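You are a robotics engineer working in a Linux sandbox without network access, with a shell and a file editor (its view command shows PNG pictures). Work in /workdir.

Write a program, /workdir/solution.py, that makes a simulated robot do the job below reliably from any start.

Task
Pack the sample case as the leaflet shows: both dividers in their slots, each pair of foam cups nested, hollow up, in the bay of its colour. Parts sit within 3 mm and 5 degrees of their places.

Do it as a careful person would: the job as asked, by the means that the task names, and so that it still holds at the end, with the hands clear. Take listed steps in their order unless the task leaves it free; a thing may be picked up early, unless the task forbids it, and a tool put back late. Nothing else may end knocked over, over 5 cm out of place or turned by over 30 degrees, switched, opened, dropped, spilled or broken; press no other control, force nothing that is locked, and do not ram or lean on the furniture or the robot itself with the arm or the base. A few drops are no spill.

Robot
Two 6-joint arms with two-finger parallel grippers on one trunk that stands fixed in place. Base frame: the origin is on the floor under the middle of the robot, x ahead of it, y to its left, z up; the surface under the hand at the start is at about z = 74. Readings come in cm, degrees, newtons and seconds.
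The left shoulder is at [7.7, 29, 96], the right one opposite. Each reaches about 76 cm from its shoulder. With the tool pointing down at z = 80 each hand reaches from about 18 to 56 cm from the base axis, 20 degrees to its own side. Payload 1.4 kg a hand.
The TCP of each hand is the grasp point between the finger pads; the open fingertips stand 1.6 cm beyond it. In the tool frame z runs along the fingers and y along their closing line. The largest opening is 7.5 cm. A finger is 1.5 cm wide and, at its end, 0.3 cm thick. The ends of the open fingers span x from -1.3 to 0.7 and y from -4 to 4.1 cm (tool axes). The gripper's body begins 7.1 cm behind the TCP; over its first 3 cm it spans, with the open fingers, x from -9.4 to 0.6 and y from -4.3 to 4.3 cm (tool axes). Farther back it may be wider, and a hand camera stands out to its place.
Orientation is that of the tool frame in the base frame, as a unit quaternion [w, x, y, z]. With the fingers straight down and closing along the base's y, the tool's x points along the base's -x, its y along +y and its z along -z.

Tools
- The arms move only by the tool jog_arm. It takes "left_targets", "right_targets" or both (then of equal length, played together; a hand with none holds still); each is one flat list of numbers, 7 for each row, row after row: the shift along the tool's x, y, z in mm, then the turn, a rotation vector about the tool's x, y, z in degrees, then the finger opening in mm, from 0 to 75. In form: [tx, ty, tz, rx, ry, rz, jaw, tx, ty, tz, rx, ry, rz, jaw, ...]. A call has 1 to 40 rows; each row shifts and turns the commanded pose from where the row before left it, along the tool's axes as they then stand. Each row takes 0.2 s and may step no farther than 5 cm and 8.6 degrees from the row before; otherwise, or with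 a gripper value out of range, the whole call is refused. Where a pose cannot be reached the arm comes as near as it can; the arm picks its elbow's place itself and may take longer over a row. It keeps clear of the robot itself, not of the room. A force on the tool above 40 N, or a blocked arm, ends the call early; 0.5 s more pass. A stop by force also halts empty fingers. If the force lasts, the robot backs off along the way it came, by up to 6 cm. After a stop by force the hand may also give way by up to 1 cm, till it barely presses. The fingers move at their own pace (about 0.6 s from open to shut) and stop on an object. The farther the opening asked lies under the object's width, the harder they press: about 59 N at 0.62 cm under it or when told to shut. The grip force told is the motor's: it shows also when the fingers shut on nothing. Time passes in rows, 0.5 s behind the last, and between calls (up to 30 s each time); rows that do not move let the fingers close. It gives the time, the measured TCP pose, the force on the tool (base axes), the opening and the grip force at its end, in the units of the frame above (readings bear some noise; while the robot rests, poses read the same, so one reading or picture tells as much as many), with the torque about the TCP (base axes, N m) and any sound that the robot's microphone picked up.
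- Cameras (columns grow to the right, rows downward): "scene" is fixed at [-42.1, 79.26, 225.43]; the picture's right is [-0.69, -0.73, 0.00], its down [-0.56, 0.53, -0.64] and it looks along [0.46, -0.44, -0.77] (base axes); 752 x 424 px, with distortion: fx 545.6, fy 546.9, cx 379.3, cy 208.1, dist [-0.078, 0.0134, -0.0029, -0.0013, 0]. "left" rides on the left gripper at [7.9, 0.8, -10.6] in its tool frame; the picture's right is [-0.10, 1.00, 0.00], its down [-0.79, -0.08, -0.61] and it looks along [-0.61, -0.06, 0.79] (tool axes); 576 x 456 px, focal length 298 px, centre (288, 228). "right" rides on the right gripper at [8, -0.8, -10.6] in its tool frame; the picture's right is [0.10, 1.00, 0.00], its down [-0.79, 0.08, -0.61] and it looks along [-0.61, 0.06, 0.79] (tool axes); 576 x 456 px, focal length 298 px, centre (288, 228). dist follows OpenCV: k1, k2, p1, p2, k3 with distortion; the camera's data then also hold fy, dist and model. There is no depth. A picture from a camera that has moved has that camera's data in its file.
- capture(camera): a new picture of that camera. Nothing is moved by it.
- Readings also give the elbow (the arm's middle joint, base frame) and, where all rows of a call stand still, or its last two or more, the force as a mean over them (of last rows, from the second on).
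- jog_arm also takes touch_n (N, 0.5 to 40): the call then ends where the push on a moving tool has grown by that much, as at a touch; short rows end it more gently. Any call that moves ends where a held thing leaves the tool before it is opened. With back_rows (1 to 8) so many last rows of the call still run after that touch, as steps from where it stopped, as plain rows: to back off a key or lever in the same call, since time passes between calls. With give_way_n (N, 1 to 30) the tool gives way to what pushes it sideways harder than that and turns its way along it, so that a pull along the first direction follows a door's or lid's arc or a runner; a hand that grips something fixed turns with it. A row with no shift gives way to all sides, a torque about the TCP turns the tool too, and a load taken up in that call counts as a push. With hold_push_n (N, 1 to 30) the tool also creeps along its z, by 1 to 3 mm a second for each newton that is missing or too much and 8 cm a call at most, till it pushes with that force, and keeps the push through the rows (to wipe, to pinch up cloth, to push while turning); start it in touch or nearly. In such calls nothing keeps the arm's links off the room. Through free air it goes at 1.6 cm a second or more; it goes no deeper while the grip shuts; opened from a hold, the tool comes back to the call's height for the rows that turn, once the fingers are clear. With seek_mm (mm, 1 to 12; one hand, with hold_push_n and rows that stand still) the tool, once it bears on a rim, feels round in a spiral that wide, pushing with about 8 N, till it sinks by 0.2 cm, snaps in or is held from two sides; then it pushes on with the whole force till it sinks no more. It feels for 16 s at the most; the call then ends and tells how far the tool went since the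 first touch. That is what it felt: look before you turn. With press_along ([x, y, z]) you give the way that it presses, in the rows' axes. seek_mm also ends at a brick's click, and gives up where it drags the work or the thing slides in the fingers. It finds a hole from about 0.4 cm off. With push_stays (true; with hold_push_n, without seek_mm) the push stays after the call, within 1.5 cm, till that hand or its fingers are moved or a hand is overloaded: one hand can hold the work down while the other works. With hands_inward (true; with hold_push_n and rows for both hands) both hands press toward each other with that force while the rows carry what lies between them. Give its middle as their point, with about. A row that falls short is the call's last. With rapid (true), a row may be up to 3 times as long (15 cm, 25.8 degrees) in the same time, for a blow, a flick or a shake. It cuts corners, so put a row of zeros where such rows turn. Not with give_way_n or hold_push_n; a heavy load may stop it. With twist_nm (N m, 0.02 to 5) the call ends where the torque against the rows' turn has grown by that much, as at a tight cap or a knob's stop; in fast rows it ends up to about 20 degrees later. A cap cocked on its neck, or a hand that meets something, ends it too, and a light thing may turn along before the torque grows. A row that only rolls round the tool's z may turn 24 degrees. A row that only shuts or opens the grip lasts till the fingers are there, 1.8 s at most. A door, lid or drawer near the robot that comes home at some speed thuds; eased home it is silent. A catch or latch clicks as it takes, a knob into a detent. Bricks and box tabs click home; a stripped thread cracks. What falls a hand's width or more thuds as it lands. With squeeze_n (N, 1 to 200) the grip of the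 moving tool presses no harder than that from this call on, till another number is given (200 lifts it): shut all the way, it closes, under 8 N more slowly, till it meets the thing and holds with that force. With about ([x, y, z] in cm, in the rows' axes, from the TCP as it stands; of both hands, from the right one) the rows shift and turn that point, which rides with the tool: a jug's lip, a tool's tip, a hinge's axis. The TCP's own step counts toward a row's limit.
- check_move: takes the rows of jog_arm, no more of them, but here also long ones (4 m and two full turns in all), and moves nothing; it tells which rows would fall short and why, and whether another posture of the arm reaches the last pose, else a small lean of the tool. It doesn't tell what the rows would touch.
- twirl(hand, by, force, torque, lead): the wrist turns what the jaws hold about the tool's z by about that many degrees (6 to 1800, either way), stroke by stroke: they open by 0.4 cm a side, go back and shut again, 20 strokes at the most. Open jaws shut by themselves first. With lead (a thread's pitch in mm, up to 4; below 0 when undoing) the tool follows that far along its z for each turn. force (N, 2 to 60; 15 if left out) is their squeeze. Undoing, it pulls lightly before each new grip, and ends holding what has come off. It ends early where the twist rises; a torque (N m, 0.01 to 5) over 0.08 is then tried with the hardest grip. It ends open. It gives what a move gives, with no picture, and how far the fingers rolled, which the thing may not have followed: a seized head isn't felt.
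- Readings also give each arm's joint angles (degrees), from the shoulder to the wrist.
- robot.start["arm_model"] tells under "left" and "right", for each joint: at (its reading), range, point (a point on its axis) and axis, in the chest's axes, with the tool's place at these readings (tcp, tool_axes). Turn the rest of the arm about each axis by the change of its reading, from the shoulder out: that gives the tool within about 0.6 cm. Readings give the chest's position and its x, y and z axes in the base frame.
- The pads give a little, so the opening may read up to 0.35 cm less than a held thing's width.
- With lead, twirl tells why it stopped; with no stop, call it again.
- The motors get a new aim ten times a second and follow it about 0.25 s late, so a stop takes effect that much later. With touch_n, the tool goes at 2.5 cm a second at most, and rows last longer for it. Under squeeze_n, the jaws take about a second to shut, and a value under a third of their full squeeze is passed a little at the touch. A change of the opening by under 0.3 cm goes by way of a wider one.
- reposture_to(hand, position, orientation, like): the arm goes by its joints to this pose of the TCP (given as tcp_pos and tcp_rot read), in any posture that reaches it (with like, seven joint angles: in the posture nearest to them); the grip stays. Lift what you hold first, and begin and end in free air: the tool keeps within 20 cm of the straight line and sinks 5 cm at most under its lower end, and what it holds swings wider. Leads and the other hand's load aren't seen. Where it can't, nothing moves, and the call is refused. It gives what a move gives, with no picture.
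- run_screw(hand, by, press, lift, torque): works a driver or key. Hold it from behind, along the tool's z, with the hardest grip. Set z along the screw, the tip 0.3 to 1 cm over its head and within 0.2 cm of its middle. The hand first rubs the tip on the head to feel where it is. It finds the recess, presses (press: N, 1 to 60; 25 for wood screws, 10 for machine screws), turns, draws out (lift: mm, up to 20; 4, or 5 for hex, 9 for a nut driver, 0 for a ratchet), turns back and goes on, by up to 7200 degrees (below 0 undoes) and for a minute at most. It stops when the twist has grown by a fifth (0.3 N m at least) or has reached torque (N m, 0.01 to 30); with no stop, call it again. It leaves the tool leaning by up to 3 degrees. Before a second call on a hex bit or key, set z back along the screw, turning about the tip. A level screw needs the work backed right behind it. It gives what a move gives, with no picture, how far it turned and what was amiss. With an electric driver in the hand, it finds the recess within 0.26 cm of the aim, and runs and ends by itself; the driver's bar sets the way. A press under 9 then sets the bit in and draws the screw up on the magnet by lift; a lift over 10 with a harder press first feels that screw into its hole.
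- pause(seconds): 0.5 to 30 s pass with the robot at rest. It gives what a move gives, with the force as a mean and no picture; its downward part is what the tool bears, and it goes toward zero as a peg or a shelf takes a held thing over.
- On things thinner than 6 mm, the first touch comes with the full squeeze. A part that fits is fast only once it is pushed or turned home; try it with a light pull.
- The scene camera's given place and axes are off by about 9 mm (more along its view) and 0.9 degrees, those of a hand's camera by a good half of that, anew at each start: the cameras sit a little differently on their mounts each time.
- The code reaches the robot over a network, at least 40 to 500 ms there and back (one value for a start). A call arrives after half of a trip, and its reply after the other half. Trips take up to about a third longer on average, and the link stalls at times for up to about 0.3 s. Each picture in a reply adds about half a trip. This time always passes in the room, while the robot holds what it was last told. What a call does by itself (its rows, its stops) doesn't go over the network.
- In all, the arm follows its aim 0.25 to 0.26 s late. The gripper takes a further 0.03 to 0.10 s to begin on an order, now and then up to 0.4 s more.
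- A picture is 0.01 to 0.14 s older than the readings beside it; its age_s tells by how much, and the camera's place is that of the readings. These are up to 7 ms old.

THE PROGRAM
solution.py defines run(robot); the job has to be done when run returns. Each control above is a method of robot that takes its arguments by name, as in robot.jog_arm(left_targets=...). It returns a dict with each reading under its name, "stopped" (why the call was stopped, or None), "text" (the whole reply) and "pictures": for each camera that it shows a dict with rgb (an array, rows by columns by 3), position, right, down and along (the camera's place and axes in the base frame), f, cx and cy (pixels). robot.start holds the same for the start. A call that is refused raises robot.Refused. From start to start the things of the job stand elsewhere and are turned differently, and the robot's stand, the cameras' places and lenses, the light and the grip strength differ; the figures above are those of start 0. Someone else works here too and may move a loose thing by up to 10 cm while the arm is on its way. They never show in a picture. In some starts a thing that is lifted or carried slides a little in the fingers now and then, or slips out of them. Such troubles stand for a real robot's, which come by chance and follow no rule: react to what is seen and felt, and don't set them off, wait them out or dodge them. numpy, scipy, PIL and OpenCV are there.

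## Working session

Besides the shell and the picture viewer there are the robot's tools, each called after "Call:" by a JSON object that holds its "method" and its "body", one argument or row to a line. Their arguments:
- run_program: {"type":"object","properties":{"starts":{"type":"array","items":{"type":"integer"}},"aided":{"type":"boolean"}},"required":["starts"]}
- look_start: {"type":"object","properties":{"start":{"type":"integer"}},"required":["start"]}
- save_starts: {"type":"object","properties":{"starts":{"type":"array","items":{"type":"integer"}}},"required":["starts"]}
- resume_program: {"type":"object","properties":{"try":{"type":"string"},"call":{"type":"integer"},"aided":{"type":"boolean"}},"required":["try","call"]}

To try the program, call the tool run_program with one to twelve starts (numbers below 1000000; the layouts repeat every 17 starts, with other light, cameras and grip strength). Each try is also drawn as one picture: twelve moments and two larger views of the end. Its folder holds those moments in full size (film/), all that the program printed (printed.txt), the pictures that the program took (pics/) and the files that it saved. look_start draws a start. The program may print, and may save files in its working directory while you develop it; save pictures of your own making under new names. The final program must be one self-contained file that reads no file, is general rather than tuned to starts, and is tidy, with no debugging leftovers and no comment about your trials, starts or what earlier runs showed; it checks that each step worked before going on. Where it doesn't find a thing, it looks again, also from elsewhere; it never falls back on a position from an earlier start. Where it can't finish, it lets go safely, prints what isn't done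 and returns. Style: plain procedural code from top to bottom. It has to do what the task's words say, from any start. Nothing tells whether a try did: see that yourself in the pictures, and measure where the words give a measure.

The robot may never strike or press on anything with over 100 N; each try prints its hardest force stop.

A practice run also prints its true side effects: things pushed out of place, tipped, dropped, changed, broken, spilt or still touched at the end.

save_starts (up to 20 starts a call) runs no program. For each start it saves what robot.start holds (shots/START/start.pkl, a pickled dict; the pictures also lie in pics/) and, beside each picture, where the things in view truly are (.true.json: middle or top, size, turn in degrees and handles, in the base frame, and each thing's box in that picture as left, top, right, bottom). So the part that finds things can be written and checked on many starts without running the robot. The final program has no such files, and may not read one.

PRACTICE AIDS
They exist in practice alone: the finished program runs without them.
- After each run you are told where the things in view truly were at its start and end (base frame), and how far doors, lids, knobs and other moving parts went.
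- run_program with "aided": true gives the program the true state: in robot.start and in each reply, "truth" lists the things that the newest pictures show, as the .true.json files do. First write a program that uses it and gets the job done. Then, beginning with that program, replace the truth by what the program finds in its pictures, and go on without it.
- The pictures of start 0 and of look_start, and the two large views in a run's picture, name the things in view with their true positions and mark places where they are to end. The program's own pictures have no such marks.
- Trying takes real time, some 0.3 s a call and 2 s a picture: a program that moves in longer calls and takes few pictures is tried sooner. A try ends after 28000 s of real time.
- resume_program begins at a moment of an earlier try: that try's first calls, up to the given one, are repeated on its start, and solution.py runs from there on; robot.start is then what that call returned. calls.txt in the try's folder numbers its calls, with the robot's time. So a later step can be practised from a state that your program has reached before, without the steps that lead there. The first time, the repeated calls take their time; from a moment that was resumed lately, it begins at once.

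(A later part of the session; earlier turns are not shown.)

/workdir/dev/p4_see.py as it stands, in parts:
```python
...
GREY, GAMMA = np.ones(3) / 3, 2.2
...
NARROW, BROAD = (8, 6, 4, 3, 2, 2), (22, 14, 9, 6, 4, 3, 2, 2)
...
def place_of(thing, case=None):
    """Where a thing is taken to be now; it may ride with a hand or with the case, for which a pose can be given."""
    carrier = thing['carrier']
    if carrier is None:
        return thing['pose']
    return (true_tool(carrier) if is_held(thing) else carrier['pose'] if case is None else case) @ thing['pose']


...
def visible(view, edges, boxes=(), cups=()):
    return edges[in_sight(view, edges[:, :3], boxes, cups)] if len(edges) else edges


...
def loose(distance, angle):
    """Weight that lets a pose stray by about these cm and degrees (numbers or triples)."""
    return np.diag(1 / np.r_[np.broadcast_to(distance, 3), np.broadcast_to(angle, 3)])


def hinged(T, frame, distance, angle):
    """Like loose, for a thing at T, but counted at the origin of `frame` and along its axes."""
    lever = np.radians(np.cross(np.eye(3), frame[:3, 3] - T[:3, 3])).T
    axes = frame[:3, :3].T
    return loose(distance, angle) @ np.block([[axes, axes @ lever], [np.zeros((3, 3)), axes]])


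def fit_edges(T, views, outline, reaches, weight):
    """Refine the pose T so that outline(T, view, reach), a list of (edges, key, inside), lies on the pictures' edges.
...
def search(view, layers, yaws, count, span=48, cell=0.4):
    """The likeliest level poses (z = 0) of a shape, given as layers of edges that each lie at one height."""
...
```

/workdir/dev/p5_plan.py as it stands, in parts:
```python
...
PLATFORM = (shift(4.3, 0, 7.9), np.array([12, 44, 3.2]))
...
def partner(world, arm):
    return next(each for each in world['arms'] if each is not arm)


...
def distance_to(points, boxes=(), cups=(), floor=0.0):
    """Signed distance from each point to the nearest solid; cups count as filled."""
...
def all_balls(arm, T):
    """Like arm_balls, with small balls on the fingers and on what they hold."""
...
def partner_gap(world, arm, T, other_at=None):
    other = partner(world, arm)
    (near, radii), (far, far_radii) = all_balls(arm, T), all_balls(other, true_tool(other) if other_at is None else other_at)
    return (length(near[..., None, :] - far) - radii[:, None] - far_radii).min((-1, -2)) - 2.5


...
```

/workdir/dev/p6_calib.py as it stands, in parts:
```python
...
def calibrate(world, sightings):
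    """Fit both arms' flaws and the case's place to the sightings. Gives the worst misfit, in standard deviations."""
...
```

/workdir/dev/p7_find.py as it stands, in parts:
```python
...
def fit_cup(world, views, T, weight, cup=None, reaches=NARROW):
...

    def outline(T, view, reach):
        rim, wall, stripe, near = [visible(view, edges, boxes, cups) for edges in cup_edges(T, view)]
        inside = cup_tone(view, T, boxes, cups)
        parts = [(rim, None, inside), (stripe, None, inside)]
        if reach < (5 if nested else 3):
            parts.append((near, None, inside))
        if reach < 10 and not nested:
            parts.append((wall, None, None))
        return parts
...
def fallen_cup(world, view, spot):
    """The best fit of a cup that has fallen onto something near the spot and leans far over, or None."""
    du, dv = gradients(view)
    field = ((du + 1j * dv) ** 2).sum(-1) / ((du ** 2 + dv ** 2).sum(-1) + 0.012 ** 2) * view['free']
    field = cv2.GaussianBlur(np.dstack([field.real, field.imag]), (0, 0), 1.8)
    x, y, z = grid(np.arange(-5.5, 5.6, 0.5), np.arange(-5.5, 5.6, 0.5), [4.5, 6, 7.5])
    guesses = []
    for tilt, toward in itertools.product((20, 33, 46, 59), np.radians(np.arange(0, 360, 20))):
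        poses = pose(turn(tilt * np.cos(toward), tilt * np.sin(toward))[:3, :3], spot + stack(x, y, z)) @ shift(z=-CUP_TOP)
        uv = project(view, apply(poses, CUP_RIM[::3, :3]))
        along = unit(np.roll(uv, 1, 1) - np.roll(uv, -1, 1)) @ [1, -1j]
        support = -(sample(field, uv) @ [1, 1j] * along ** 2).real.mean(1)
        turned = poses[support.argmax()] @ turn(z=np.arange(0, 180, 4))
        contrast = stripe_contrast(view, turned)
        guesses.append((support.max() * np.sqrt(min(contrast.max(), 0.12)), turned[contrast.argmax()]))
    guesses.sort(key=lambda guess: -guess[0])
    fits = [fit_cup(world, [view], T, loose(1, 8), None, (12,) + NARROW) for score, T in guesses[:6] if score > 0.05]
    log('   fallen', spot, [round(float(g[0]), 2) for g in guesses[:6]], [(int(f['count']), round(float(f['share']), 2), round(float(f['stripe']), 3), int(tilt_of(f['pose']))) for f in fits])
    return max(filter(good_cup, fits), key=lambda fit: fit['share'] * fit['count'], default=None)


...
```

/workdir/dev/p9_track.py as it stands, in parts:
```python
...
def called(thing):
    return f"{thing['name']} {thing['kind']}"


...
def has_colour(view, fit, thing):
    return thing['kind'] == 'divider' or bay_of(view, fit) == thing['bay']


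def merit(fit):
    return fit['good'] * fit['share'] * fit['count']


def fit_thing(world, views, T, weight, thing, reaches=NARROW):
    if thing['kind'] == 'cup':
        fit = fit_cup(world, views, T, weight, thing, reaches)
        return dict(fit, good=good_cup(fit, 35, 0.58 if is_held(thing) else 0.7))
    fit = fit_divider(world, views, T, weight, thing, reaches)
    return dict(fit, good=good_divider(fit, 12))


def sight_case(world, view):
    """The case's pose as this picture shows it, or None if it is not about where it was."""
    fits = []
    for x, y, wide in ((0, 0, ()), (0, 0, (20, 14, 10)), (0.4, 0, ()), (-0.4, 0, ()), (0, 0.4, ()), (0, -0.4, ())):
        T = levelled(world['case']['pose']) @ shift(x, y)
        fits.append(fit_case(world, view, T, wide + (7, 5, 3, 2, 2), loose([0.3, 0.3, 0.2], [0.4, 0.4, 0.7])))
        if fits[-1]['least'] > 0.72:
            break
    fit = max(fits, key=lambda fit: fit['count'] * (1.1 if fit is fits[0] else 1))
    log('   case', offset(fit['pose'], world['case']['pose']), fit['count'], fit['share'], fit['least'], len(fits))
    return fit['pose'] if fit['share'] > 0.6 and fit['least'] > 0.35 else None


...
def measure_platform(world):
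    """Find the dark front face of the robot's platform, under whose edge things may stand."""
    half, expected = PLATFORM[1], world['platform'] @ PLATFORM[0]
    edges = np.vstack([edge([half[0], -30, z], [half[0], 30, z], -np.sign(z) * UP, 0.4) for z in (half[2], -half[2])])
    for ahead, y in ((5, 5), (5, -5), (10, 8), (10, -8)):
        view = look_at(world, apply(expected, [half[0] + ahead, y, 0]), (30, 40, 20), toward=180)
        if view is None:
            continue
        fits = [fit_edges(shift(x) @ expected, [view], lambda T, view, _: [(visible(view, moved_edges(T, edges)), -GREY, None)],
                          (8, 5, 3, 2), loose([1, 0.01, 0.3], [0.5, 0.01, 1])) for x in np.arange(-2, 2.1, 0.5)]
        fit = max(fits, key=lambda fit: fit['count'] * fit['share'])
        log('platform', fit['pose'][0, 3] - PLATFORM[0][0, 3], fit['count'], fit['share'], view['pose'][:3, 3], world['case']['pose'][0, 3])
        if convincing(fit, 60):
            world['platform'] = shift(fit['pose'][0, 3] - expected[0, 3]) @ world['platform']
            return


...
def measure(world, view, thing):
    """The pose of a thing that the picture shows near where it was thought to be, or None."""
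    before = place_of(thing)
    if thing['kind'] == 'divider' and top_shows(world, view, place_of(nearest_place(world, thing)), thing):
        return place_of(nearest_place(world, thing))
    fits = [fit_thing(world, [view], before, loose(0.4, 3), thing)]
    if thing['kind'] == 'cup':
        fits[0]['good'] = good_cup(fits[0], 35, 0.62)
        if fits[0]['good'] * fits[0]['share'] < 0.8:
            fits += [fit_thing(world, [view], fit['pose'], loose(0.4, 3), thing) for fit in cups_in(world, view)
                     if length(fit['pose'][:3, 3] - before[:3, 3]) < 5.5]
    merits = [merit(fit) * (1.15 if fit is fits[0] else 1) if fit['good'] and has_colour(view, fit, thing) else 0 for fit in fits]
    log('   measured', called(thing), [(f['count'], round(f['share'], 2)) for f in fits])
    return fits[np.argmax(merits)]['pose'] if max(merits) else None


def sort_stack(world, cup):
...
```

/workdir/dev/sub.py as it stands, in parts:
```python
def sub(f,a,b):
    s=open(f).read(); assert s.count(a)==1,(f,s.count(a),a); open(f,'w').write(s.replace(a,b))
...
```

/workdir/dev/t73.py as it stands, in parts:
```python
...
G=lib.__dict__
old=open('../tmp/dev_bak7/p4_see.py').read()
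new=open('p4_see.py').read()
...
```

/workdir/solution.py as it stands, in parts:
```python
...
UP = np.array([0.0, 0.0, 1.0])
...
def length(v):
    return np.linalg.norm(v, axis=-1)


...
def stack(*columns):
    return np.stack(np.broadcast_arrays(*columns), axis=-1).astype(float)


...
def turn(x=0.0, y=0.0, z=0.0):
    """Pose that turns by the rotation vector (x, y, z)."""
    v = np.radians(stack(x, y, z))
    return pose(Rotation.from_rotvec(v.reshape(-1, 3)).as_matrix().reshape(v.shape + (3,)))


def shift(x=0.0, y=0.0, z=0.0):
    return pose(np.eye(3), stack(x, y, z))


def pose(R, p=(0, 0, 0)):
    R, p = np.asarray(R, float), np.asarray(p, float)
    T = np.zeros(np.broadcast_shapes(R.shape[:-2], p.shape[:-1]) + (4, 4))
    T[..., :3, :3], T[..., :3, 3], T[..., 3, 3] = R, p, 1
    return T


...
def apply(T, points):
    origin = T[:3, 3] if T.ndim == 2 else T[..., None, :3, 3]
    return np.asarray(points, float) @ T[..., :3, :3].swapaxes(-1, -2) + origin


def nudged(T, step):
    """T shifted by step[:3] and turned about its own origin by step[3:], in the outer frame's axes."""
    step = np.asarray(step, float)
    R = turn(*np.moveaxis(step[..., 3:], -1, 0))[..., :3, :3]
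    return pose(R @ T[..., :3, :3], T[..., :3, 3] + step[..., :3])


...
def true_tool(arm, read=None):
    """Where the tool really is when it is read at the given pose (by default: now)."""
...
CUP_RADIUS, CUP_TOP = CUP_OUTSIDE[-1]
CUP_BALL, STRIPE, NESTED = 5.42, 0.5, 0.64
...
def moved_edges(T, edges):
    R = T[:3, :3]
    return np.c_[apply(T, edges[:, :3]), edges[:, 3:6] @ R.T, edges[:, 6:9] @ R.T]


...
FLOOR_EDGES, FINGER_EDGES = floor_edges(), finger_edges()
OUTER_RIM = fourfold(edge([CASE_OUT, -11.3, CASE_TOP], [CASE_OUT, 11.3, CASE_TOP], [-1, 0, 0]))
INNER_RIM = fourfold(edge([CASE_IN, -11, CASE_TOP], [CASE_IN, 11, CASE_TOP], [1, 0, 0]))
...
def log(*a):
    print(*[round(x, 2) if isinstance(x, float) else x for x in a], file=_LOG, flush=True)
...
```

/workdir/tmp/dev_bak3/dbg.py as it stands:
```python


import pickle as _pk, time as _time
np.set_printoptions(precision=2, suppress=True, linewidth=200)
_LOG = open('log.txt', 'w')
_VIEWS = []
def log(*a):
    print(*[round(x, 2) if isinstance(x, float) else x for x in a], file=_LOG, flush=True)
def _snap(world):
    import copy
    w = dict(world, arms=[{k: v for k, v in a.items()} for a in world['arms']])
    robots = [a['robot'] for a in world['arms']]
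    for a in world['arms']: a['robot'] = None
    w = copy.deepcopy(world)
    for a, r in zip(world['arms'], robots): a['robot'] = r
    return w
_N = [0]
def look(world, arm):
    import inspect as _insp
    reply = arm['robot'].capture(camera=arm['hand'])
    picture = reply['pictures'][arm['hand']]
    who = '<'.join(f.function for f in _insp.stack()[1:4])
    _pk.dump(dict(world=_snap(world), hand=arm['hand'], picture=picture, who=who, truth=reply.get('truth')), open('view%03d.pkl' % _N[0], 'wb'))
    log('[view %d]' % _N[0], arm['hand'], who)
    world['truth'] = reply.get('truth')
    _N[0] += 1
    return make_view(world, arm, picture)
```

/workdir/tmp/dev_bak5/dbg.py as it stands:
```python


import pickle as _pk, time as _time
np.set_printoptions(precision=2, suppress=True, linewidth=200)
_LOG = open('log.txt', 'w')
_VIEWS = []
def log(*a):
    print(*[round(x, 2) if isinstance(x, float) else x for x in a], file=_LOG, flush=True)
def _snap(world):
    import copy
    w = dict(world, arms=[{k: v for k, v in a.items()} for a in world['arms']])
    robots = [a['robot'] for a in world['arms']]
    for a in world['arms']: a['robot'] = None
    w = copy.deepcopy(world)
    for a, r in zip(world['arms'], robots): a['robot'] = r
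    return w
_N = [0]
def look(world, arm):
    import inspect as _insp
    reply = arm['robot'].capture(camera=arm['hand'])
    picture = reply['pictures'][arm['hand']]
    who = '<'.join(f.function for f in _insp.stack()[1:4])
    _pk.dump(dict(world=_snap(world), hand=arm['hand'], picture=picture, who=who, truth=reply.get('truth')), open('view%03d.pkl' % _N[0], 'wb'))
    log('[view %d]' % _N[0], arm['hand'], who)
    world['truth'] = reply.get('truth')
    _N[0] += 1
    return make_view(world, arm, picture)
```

```bash
cd /workdir; for r in runs/02[0-3]_*; do grep -H -B1 "did not shut" $r/log.txt | grep "at grip" ; done; echo; cat runs/02[23]_*/log.txt | grep "at grip" | awk '{print $NF}' | sort -n | uniq -c | tr '\n' ' '; sed -n 346,380p runs/023_start101/log.txt | cut -c1-200; sed -n 341,375p runs/023_start109/log.txt | cut -c1-200
```

```text
runs/020_start21/log.txt-   at grip [ 0.11  0.1   0.12  0.02 -0.33  0.13] 0.11
runs/020_start27/log.txt-   at grip [-0.03 -0.01 -0.02  0.14  0.13 -0.08] 0.67
runs/020_start31/log.txt-   at grip [-0.07 -0.02  0.06 -0.   -0.18 -0.21] 0.1
runs/020_start48/log.txt-   at grip [-0.01 -0.07  0.08 -0.14 -0.09  0.03] 0.0
runs/021_start27/log.txt-   at grip [-0.09 -0.02 -0.    0.16 -0.28 -0.05] 0.12
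runs/021_start41/log.txt-   at grip [-0.08  0.07 -0.02  0.36  0.15 -0.28] 0.0
runs/021_start48/log.txt-   at grip [-0.02  0.02  0.02 -0.14 -0.02 -0.16] 0.11
runs/022_start65/log.txt-   at grip [ 0.17  0.01 -0.02 -0.1  -0.26  0.18] 0.1
runs/023_start101/log.txt-   at grip [ 0.11 -0.07  0.    0.05 -0.38 -0.09] 0.06
runs/023_start109/log.txt-   at grip [ 0.23  0.08  0.06  0.22 -0.59 -0.31] 0.09

      1 0.06       1 0.09       1 0.1       2 0.11       1 0.13       4 0.15       3 0.16      14 0.17      33 0.18      37 0.19      35 0.2      33 0.21      16 0.22      12 0.23      11 0.24      11 0.25      12 0.26      11 0.27       8 0.28       4 0.29       1 0.3       1 0.31       1 0.35       2 0.46       2 0.5    measured pink cup [(np.int64(140), np.float64(0.89))]
INSPECT pink cup 0 True [0.09] [ 0.06  0.06 -0.1   0.11  0.04  0.22]
   measured beige cup [(np.int64(128), np.float64(1.0))]
INSPECT beige cup 0 True [0.06] [ 0.01  0.08 -0.02  0.46  0.16  0.16]
   measured white cup [(np.int64(108), np.float64(1.0))]
INSPECT white cup 0 True [0.1] [-0.01  0.08 -0.07 -0.31  0.04  0.75]
   fallen [51.41  6.45 -0.01] [0.17, 0.15, 0.15, 0.14, 0.14, 0.14] [(97, 0.63, 0.247, 13), (104, 0.67, 0.261, 11), (72, 0.49, 0.262, 30), (102, 0.66, 0.247, 8), (83, 0.53, 0.241, 12), (64, 0.48, 0.25,
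   fallen [51.41 -5.13  0.04] [0.22, 0.22, 0.21, 0.2, 0.19, 0.19] [(121, 0.76, 0.265, 1), (135, 0.85, 0.265, 0), (140, 0.89, 0.265, 0), (141, 0.89, 0.265, 0), (76, 0.56, 0.247, 17), (75, 0.52, 0.247, 
   fallen [39.83  6.45 -0.03] [0.2, 0.2, 0.2, 0.19, 0.19, 0.19] [(128, 1.0, 0.265, 0), (128, 1.0, 0.265, 0), (128, 1.0, 0.265, 0), (51, 0.36, 0.247, 25), (128, 1.0, 0.265, 0), (128, 1.0, 0.265, 0)]
   fallen [39.83 -5.13  0.01] [0.16, 0.16, 0.16, 0.16, 0.15, 0.15] [(108, 1.0, 0.179, 1), (108, 1.0, 0.179, 0), (108, 1.0, 0.179, 0), (45, 0.41, 0.155, 25), (48, 0.62, 0.0, 64), (46, 0.46, 0.152, 39)]
   noticed beige 0.24 [ 53.79 -18.41  -0.07] 0.01
   noticed black 5 [47.45 19.35  0.09] 0.0
move black cup left 0.52 2.0
[view 106] left sight_resting<grasp<pick_up
   resting black [-0.11  0.18 -0.16  0.2   0.25  0.2 ] 143 0.94 True
[view 107] left sight_resting<grasp<pick_up
   resting black [-0.05 -0.15 -0.04  0.05  0.06 -0.13] 138 0.92 True
   at grip [ 0.03 -0.06  0.04 -0.07 -0.23 -0.08] 0.13
[view 108] left pick_up<take<next_step
   held black [ 0.05 -0.11  0.01 -2.34 -0.55 -3.57] 129 0.91 True 1 width 0.13
   deliver [0.25  inf]
[view 109] left sight_work<set_down<deliver
   case [-0.13 -0.15  0.01  0.03  0.16 -0.34] 200 0.93 0.9 1
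   held black [-0.01  0.07  0.05 -0.24 -0.16  0.08] 133 0.94 True 1 width 0.13
[view 110] left sight_work<steer<set_down
   case [-0.01 -0.03  0.    0.01  0.03 -0.06] 204 0.98 0.95 1
   held black [-0.03 -0.03 -0.02 -0.05 -0.   -0.13] 132 0.94 True 1 width 0.13
   at 4.41 miss 0.17 [ 0.    0.17  0.03  0.31 -0.07  0.19] tool [0.01 0.14 0.01 0.35 0.04 0.01]
[view 111] left sight_work<steer<lower_cup
   case [-0.04  0.01 -0.01  0.04 -0.03  0.04] 184 0.95 0.9 1
   held black [ 0.   -0.02  0.    0.05  0.05  0.02] 117 0.97 True 1 width 0.13
   at 0.7 miss 0.08 [0.04 0.05 0.07 0.42 0.09 0.2 ] tool [ 0.03  0.02  0.05  0.46 -0.02  0.23]
[view 112] left sight_work<steer<lower_cup
   case [ 0.09  0.05  0.09 -0.06 -0.08  0.08] 197 0.93 0.87 1
   held black [ 0.    0.04  0.01 -0.82  0.06  0.03] 117 0.98 True 1 width 0.17
   measured pink cup [(np.int64(141), np.float64(0.92))]
INSPECT pink cup 0 True [0.23] [ 0.09 -0.25 -0.02 -0.64 -0.16  0.18]
   measured beige cup [(np.int64(115), np.float64(1.0))]
INSPECT beige cup 0 True [0.07] [ 0.04 -0.06 -0.09  0.01 -0.25  0.16]
   measured white cup [(np.int64(87), np.float64(1.0))]
INSPECT white cup 0 True [0.18] [-0.08  0.13  0.   -0.43 -0.41  1.27]
   fallen [46.53 11.54  0.06] [0.15, 0.14, 0.14, 0.14, 0.13, 0.13] [(43, 0.34, 0.229, 5), (88, 0.7, 0.265, 5), (83, 0.65, 0.265, 5), (89, 0.7, 0.265, 5), (84, 0.66, 0.265, 4), (43, 0.32, 0.142, 7)]
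   fallen [46.54 -0.04  0.03] [0.25, 0.24, 0.24, 0.24, 0.23, 0.22] [(141, 0.92, 0.265, 0), (139, 0.91, 0.265, 0), (140, 0.92, 0.265, 0), (89, 0.57, 0.253, 15), (73, 0.54, 0.255, 9), (139, 0.91, 0.265,
   fallen [34.95 11.53  0.09] [0.22, 0.21, 0.21, 0.2, 0.19, 0.19] [(111, 0.97, 0.265, 14), (111, 0.97, 0.265, 14), (111, 0.97, 0.265, 14), (115, 1.0, 0.265, 0), (48, 0.42, 0.251, 10), (115, 1.0, 0.265
   fallen [34.96 -0.05  0.05] [0.15, 0.15, 0.14, 0.14, 0.14, 0.14] [(78, 0.94, 0.132, 29), (87, 1.0, 0.134, 1), (79, 0.95, 0.131, 30), (79, 0.95, 0.13, 30), (79, 0.95, 0.132, 29), (79, 0.95, 0.129, 30
   noticed beige 0.18 [29.7  26.04 -0.28] 0.02
[view 104] left look_at<survey<next_step
   fallen [46.54 -0.04  0.03] [0.14, 0.13, 0.13, 0.12, 0.12, 0.11] [(64, 0.94, 0.233, 0), (31, 0.53, 0.179, 36), (63, 0.93, 0.225, 1), (6, 0.3, 0.0, 46), (64, 0.94, 0.233, 0), (36, 0.58, 0.193, 10)]
   fallen [34.95 11.53  0.09] [0.19, 0.18, 0.18, 0.18, 0.18, 0.17] [(51, 0.4, 0.15, 13), (44, 0.48, 0.193, 51), (55, 0.53, 0.194, 45), (48, 0.37, 0.142, 23), (67, 0.56, 0.229, 27), (55, 0.46, 0.159, 1
   fallen [34.96 -0.05  0.05] [0.12, 0.11, 0.11, 0.11, 0.1, 0.1] [(32, 0.32, 0.0, 11), (43, 0.36, 0.11, 23), (25, 0.58, 0.0, 65), (27, 0.44, 0.099, 21), (29, 0.56, 0.091, 9), (19, 0.5, 0.076, 27)]
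   noticed beige 0.25 [29.49 26.01 -0.14] 0.01
   noticed pink 5 [27.96 41.6  -0.01] 0.01
move pink cup left 1.15 2.0
[view 105] left sight_resting<grasp<pick_up
   resting pink [ 0.08 -0.22 -0.07  0.12  0.29 -0.04] 116 0.88 True
[view 106] left sight_resting<grasp<pick_up
   resting pink [ 0.03 -0.1   0.05 -0.03  0.07 -0.26] 108 0.85 True
   at grip [ 0.12  0.01 -0.01 -0.24  0.02  0.25] 0.24
[view 107] left pick_up<take<next_step
   held pink [ 0.21  0.   -0.24  1.67  1.08 -8.1 ] 93 0.89 True 1 width 0.24
   deliver [ 0. inf]
[view 108] left sight_work<set_down<deliver
   case [-0.03 -0.07 -0.09 -0.1  -0.18 -0.02] 152 0.96 0.92 1
   held pink [-0.01 -0.    0.01 -0.01  0.1  -0.21] 95 0.91 True 1 width 0.24
[view 109] left sight_work<steer<set_down
   case [-0.01 -0.03 -0.02 -0.05 -0.07  0.  ] 153 0.9 0.85 1
   held pink [ 0.05 -0.06  0.1   0.19  0.04  0.02] 91 0.88 True 1 width 0.24
   at 4.38 miss 0.21 [-0.13  0.15  0.06  0.35  0.14 -0.17] tool [-0.06  0.17  0.01  0.43 -0.03 -0.07]
[view 110] left sight_work<steer<lower_cup
   case [-0.01  0.04  0.   -0.03  0.06  0.01] 152 0.89 0.85 1
```

```bash
cd /workdir/dev; cat > build.sh <<'EOF'
#!/bin/bash
# ./build.sh dbg.py : with logging;  ./build.sh : final
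cd /workdir/dev
if [ $# -gt 0 ]; then cat p[0-9a-z]_*.py "$@" > ../solution.py
else cat p[0-9a-z]_*.py | grep -vE "^\s*(log\(|spy\(arm\)|if 'fall short' in reply\['text'\]: log)" > ../solution.py; fi
python3 -m py_compile ../solution.py
EOF
./build.sh; cd ..; wc solution.py; grep -n "log(\|spy" solution.py; awk 'length>120 {print FILENAME":"NR": "length}' solution.py | wc -l; awk 'length>120 {print NR": "$0}' solution.py; python3 -m pyflakes solution.py 2>&1 | head; python3 - <<'EOF'
import ast,re
src=open('/workdir/solution.py').read()
t=ast.parse(src)
names=[]
for n in t.body:
    if isinstance(n,ast.FunctionDef): names.append(n.name)
    elif isinstance(n,ast.Assign):
        for x in ast.walk(n.targets[0]):
            if isinstance(x,ast.Name): names.append(x.id)
for n in names:
    if len(re.findall(r'\b'+n+r'\b',src))<2: print('unused',n)
for f in t.body:
    if isinstance(f,ast.FunctionDef):
        stores={x.id for x in ast.walk(f) if isinstance(x,ast.Name) and isinstance(x.ctx,ast.Store)}|{a.arg for a in f.args.args}
        loads={x.id for x in ast.walk(f) if isinstance(x,ast.Name) and isinstance(x.ctx,ast.Load)}
        if stores-loads-{'_'}: print(f.name,stores-loads)
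EOF
```

```text
 1922 12172 92787 solution.py
491:    return np.concatenate([0.5 * np.log(c[..., :1] + 20), 1.5 * c[..., 1:] / (c[..., :1] + 30)], axis=-1)
15
557:     ratio = np.linalg.solve(directions.T @ directions + 8 * np.eye(2), directions[met].T @ directions[met] + 5 * np.eye(2))
629:         for score, T in search(dict(view, pose=aimed), [FLOOR_EDGES, np.vstack([OUTER_RIM, INNER_RIM])], np.arange(-36, 37, 4), 3):
710:     (near, radii), (far, far_radii) = all_balls(arm, T), all_balls(other, true_tool(other) if other_at is None else other_at)
878:     """Calibrate both arms on the case and on their own fingers; begin anew if the pictures disagree, as when the case is moved meanwhile."""
892:         if calibrate(world, sightings) < 5 and len(sightings) >= 11 and all(arm['tips'] is not None for arm in world['arms']):
933:     """A cup's outline along its rim and along its wall, the borders of its stripe, and the soft edge of its near rim."""
1010:         poses = pose(turn(tilt * np.cos(toward), tilt * np.sin(toward))[:3, :3], spot + stack(x, y, z)) @ shift(z=-CUP_TOP)
1173:     return shift(z=0.18) @ place_of(goal) @ shift(z=1) @ turn(2 * outward[..., 1], -2 * outward[..., 0]) @ shift(z=-1) @ holds
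1179:     return [t for t in world['things'] if t['kind'] == thing['kind'] == 'cup' and t is not thing and t['pose'] is not None
1286:     room = distance_to(spots + 3.5 * UP, boxes + [(world['platform'] @ shift(z=-3) @ PLATFORM[0], PLATFORM[1])], cups, -20)
1415:         fits = [fit_edges(shift(x) @ expected, [view], lambda T, view, _: [(visible(view, moved_edges(T, edges)), -GREY, None)],
1463:     merits = [merit(fit) * (1.15 if fit is fits[0] else 1) if fit['good'] and has_colour(view, fit, thing) else 0 for fit in fits]
1541:     plays = [([0.6, 0.6, 0.3], [3, 3, 4])] if thing['kind'] == 'cup' else [([0.3, 0.4, 0.1], [lean, 0.3, 1]) for lean in (0.3, 4)]
1543:         fit = max((fit_thing(world, [view], before, hinged(before, before, *play), thing, reaches) for reaches in (NARROW, BROAD)), key=merit)
1579:         fits.append(fit_thing(world, views, T, hinged(T, pads, *play), thing, BROAD if thing['kind'] == 'cup' else NARROW))
python3.13: No module named pyflakes
unused run
search {'score', '_'}
```

```bash
cd /workdir/dev; cp -r /workdir/dev /workdir/tmp/dev_bak9 2>/dev/null; cat sub.py; cat > /tmp/ed.py <<'EOF'
from sub import sub
sub('p4_see.py', """    ratio = np.linalg.solve(directions.T @ directions + 8 * np.eye(2), directions[met].T @ directions[met] + 5 * np.eye(2))
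""", """    ratio = np.linalg.solve(directions.T @ directions + 8 * np.eye(2),
                            directions[met].T @ directions[met] + 5 * np.eye(2))
""")
sub('p4_see.py', """    guesses = []
    for x, y in set(itertools.product((-aim_error, 0, aim_error), repeat=2)):
        aimed = nudged(view['pose'], [0, 0, 0, x, y, 0])
        for score, T in search(dict(view, pose=aimed), [FLOOR_EDGES, np.vstack([OUTER_RIM, INNER_RIM])], np.arange(-36, 37, 4), 3):
""", """    layers, guesses = [FLOOR_EDGES, np.vstack([OUTER_RIM, INNER_RIM])], []
    for x, y in set(itertools.product((-aim_error, 0, aim_error), repeat=2)):
        aimed = nudged(view['pose'], [0, 0, 0, x, y, 0])
        for score, T in search(dict(view, pose=aimed), layers, np.arange(-36, 37, 4), 3):
""")
sub('p5_plan.py', """    other = partner(world, arm)
    (near, radii), (far, far_radii) = all_balls(arm, T), all_balls(other, true_tool(other) if other_at is None else other_at)
""", """    other = partner(world, arm)
    near, radii = all_balls(arm, T)
    far, far_radii = all_balls(other, true_tool(other) if other_at is None else other_at)
""")
sub('p6_calib.py', '''    """Calibrate both arms on the case and on their own fingers; begin anew if the pictures disagree, as when the case is moved meanwhile."""
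''', '''    """Calibrate both arms on the case and on their own fingers. Begin anew if the pictures disagree, as when the case
    is moved meanwhile."""
''')
sub('p6_calib.py', """        if calibrate(world, sightings) < 5 and len(sightings) >= 11 and all(arm['tips'] is not None for arm in world['arms']):
""", """        complete = len(sightings) >= 11 and all(arm['tips'] is not None for arm in world['arms'])
        if calibrate(world, sightings) < 5 and complete:
""")
sub('p7_find.py', '''"""A cup's outline along its rim and along its wall, the borders of its stripe, and the soft edge of its near rim."""''',
 '''"""A cup's outline along its rim and along its wall, the borders of its stripe, and its soft near rim."""''')
sub('p7_find.py', """        poses = pose(turn(tilt * np.cos(toward), tilt * np.sin(toward))[:3, :3], spot + stack(x, y, z)) @ shift(z=-CUP_TOP)
""", """        poses = shift(*spot) @ shift(x, y, z) @ turn(tilt * np.cos(toward), tilt * np.sin(toward)) @ shift(z=-CUP_TOP)
""")
sub('p8_grip.py', """    return shift(z=0.18) @ place_of(goal) @ shift(z=1) @ turn(2 * outward[..., 1], -2 * outward[..., 0]) @ shift(z=-1) @ holds
""", """    tipping = shift(z=1) @ turn(2 * outward[..., 1], -2 * outward[..., 0]) @ shift(z=-1)
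    return shift(z=0.18) @ place_of(goal) @ tipping @ holds
""")
sub('p8_grip.py', """    return [t for t in world['things'] if t['kind'] == thing['kind'] == 'cup' and t is not thing and t['pose'] is not None
            and length(apply(place_of(t), CUP_BALL * UP) - centre) < 3.5]
""", """    cups = [t for t in world['things'] if t['kind'] == thing['kind'] == 'cup' and t is not thing]
    return [t for t in cups if t['pose'] is not None and length(apply(place_of(t), CUP_BALL * UP) - centre) < 3.5]
""")
sub('p8_grip.py', """    room = distance_to(spots + 3.5 * UP, boxes + [(world['platform'] @ shift(z=-3) @ PLATFORM[0], PLATFORM[1])], cups, -20)
""", """    overhang = (world['platform'] @ shift(z=-3) @ PLATFORM[0], PLATFORM[1])
    room = distance_to(spots + 3.5 * UP, boxes + [overhang], cups, -20)
""")
sub('p9_track.py', """    for ahead, y in ((5, 5), (5, -5), (10, 8), (10, -8)):
""", """
    def outline(T, view, reach):
        return [(visible(view, moved_edges(T, edges)), -GREY, None)]
    for ahead, y in ((5, 5), (5, -5), (10, 8), (10, -8)):
""")
sub('p9_track.py', """        fits = [fit_edges(shift(x) @ expected, [view], lambda T, view, _: [(visible(view, moved_edges(T, edges)), -GREY, None)],
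                          (8, 5, 3, 2), loose([1, 0.01, 0.3], [0.5, 0.01, 1])) for x in np.arange(-2, 2.1, 0.5)]
""", """        weight = loose([1, 0.01, 0.3], [0.5, 0.01, 1])
        fits = [fit_edges(shift(x) @ expected, [view], outline, (8, 5, 3, 2), weight) for x in np.arange(-2, 2.1, 0.5)]
""")
sub('p9_track.py', """    merits = [merit(fit) * (1.15 if fit is fits[0] else 1) if fit['good'] and has_colour(view, fit, thing) else 0 for fit in fits]
    log('   measured', called(thing), [(f['count'], round(f['share'], 2)) for f in fits])
    return fits[np.argmax(merits)]['pose'] if max(merits) else None
""", """    log('   measured', called(thing), [(f['count'], round(f['share'], 2)) for f in fits])
    sound = [fit for fit in fits if fit['good'] and has_colour(view, fit, thing)]
    return max(sound, key=lambda fit: merit(fit) * (1.15 if fit is fits[0] else 1))['pose'] if sound else None
""")
sub('pa_handle.py', """    plays = [([0.6, 0.6, 0.3], [3, 3, 4])] if thing['kind'] == 'cup' else [([0.3, 0.4, 0.1], [lean, 0.3, 1]) for lean in (0.3, 4)]
    for play in plays:
        fit = max((fit_thing(world, [view], before, hinged(before, before, *play), thing, reaches) for reaches in (NARROW, BROAD)), key=merit)
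""", """    plays = {'cup': [([0.6, 0.6, 0.3], [3, 3, 4])], 'divider': [([0.3, 0.4, 0.1], [lean, 0.3, 1]) for lean in (0.3, 4)]}
    for play in plays[thing['kind']]:
        weight = hinged(before, before, *play)
        fit = max((fit_thing(world, [view], before, weight, thing, reaches) for reaches in (NARROW, BROAD)), key=merit)
""")
sub('pa_handle.py', """    fits = []
    for slip in slips[""", """    fits, reaches = [], BROAD if thing['kind'] == 'cup' else NARROW
    for slip in slips[""")
sub('pa_handle.py', """hinged(T, pads, *play), thing, BROAD if thing['kind'] == 'cup' else NARROW))""", """hinged(T, pads, *play), thing, reaches))""")
EOF
PYTHONPATH=. python3 /tmp/ed.py; ./build.sh; cd ..; awk 'length>120 {print NR": "$0}' solution.py; wc -l solution.py
```

```text
def sub(f,a,b):
    s=open(f).read(); assert s.count(a)==1,(f,s.count(a),a); open(f,'w').write(s.replace(a,b))
def cut(f,a,b,new):
    s=open(f).read(); i=s.index(a); j=s.index(b,i+1) if b else len(s); open(f,'w').write(s[:i]+new+s[j:])
1932 solution.py
```

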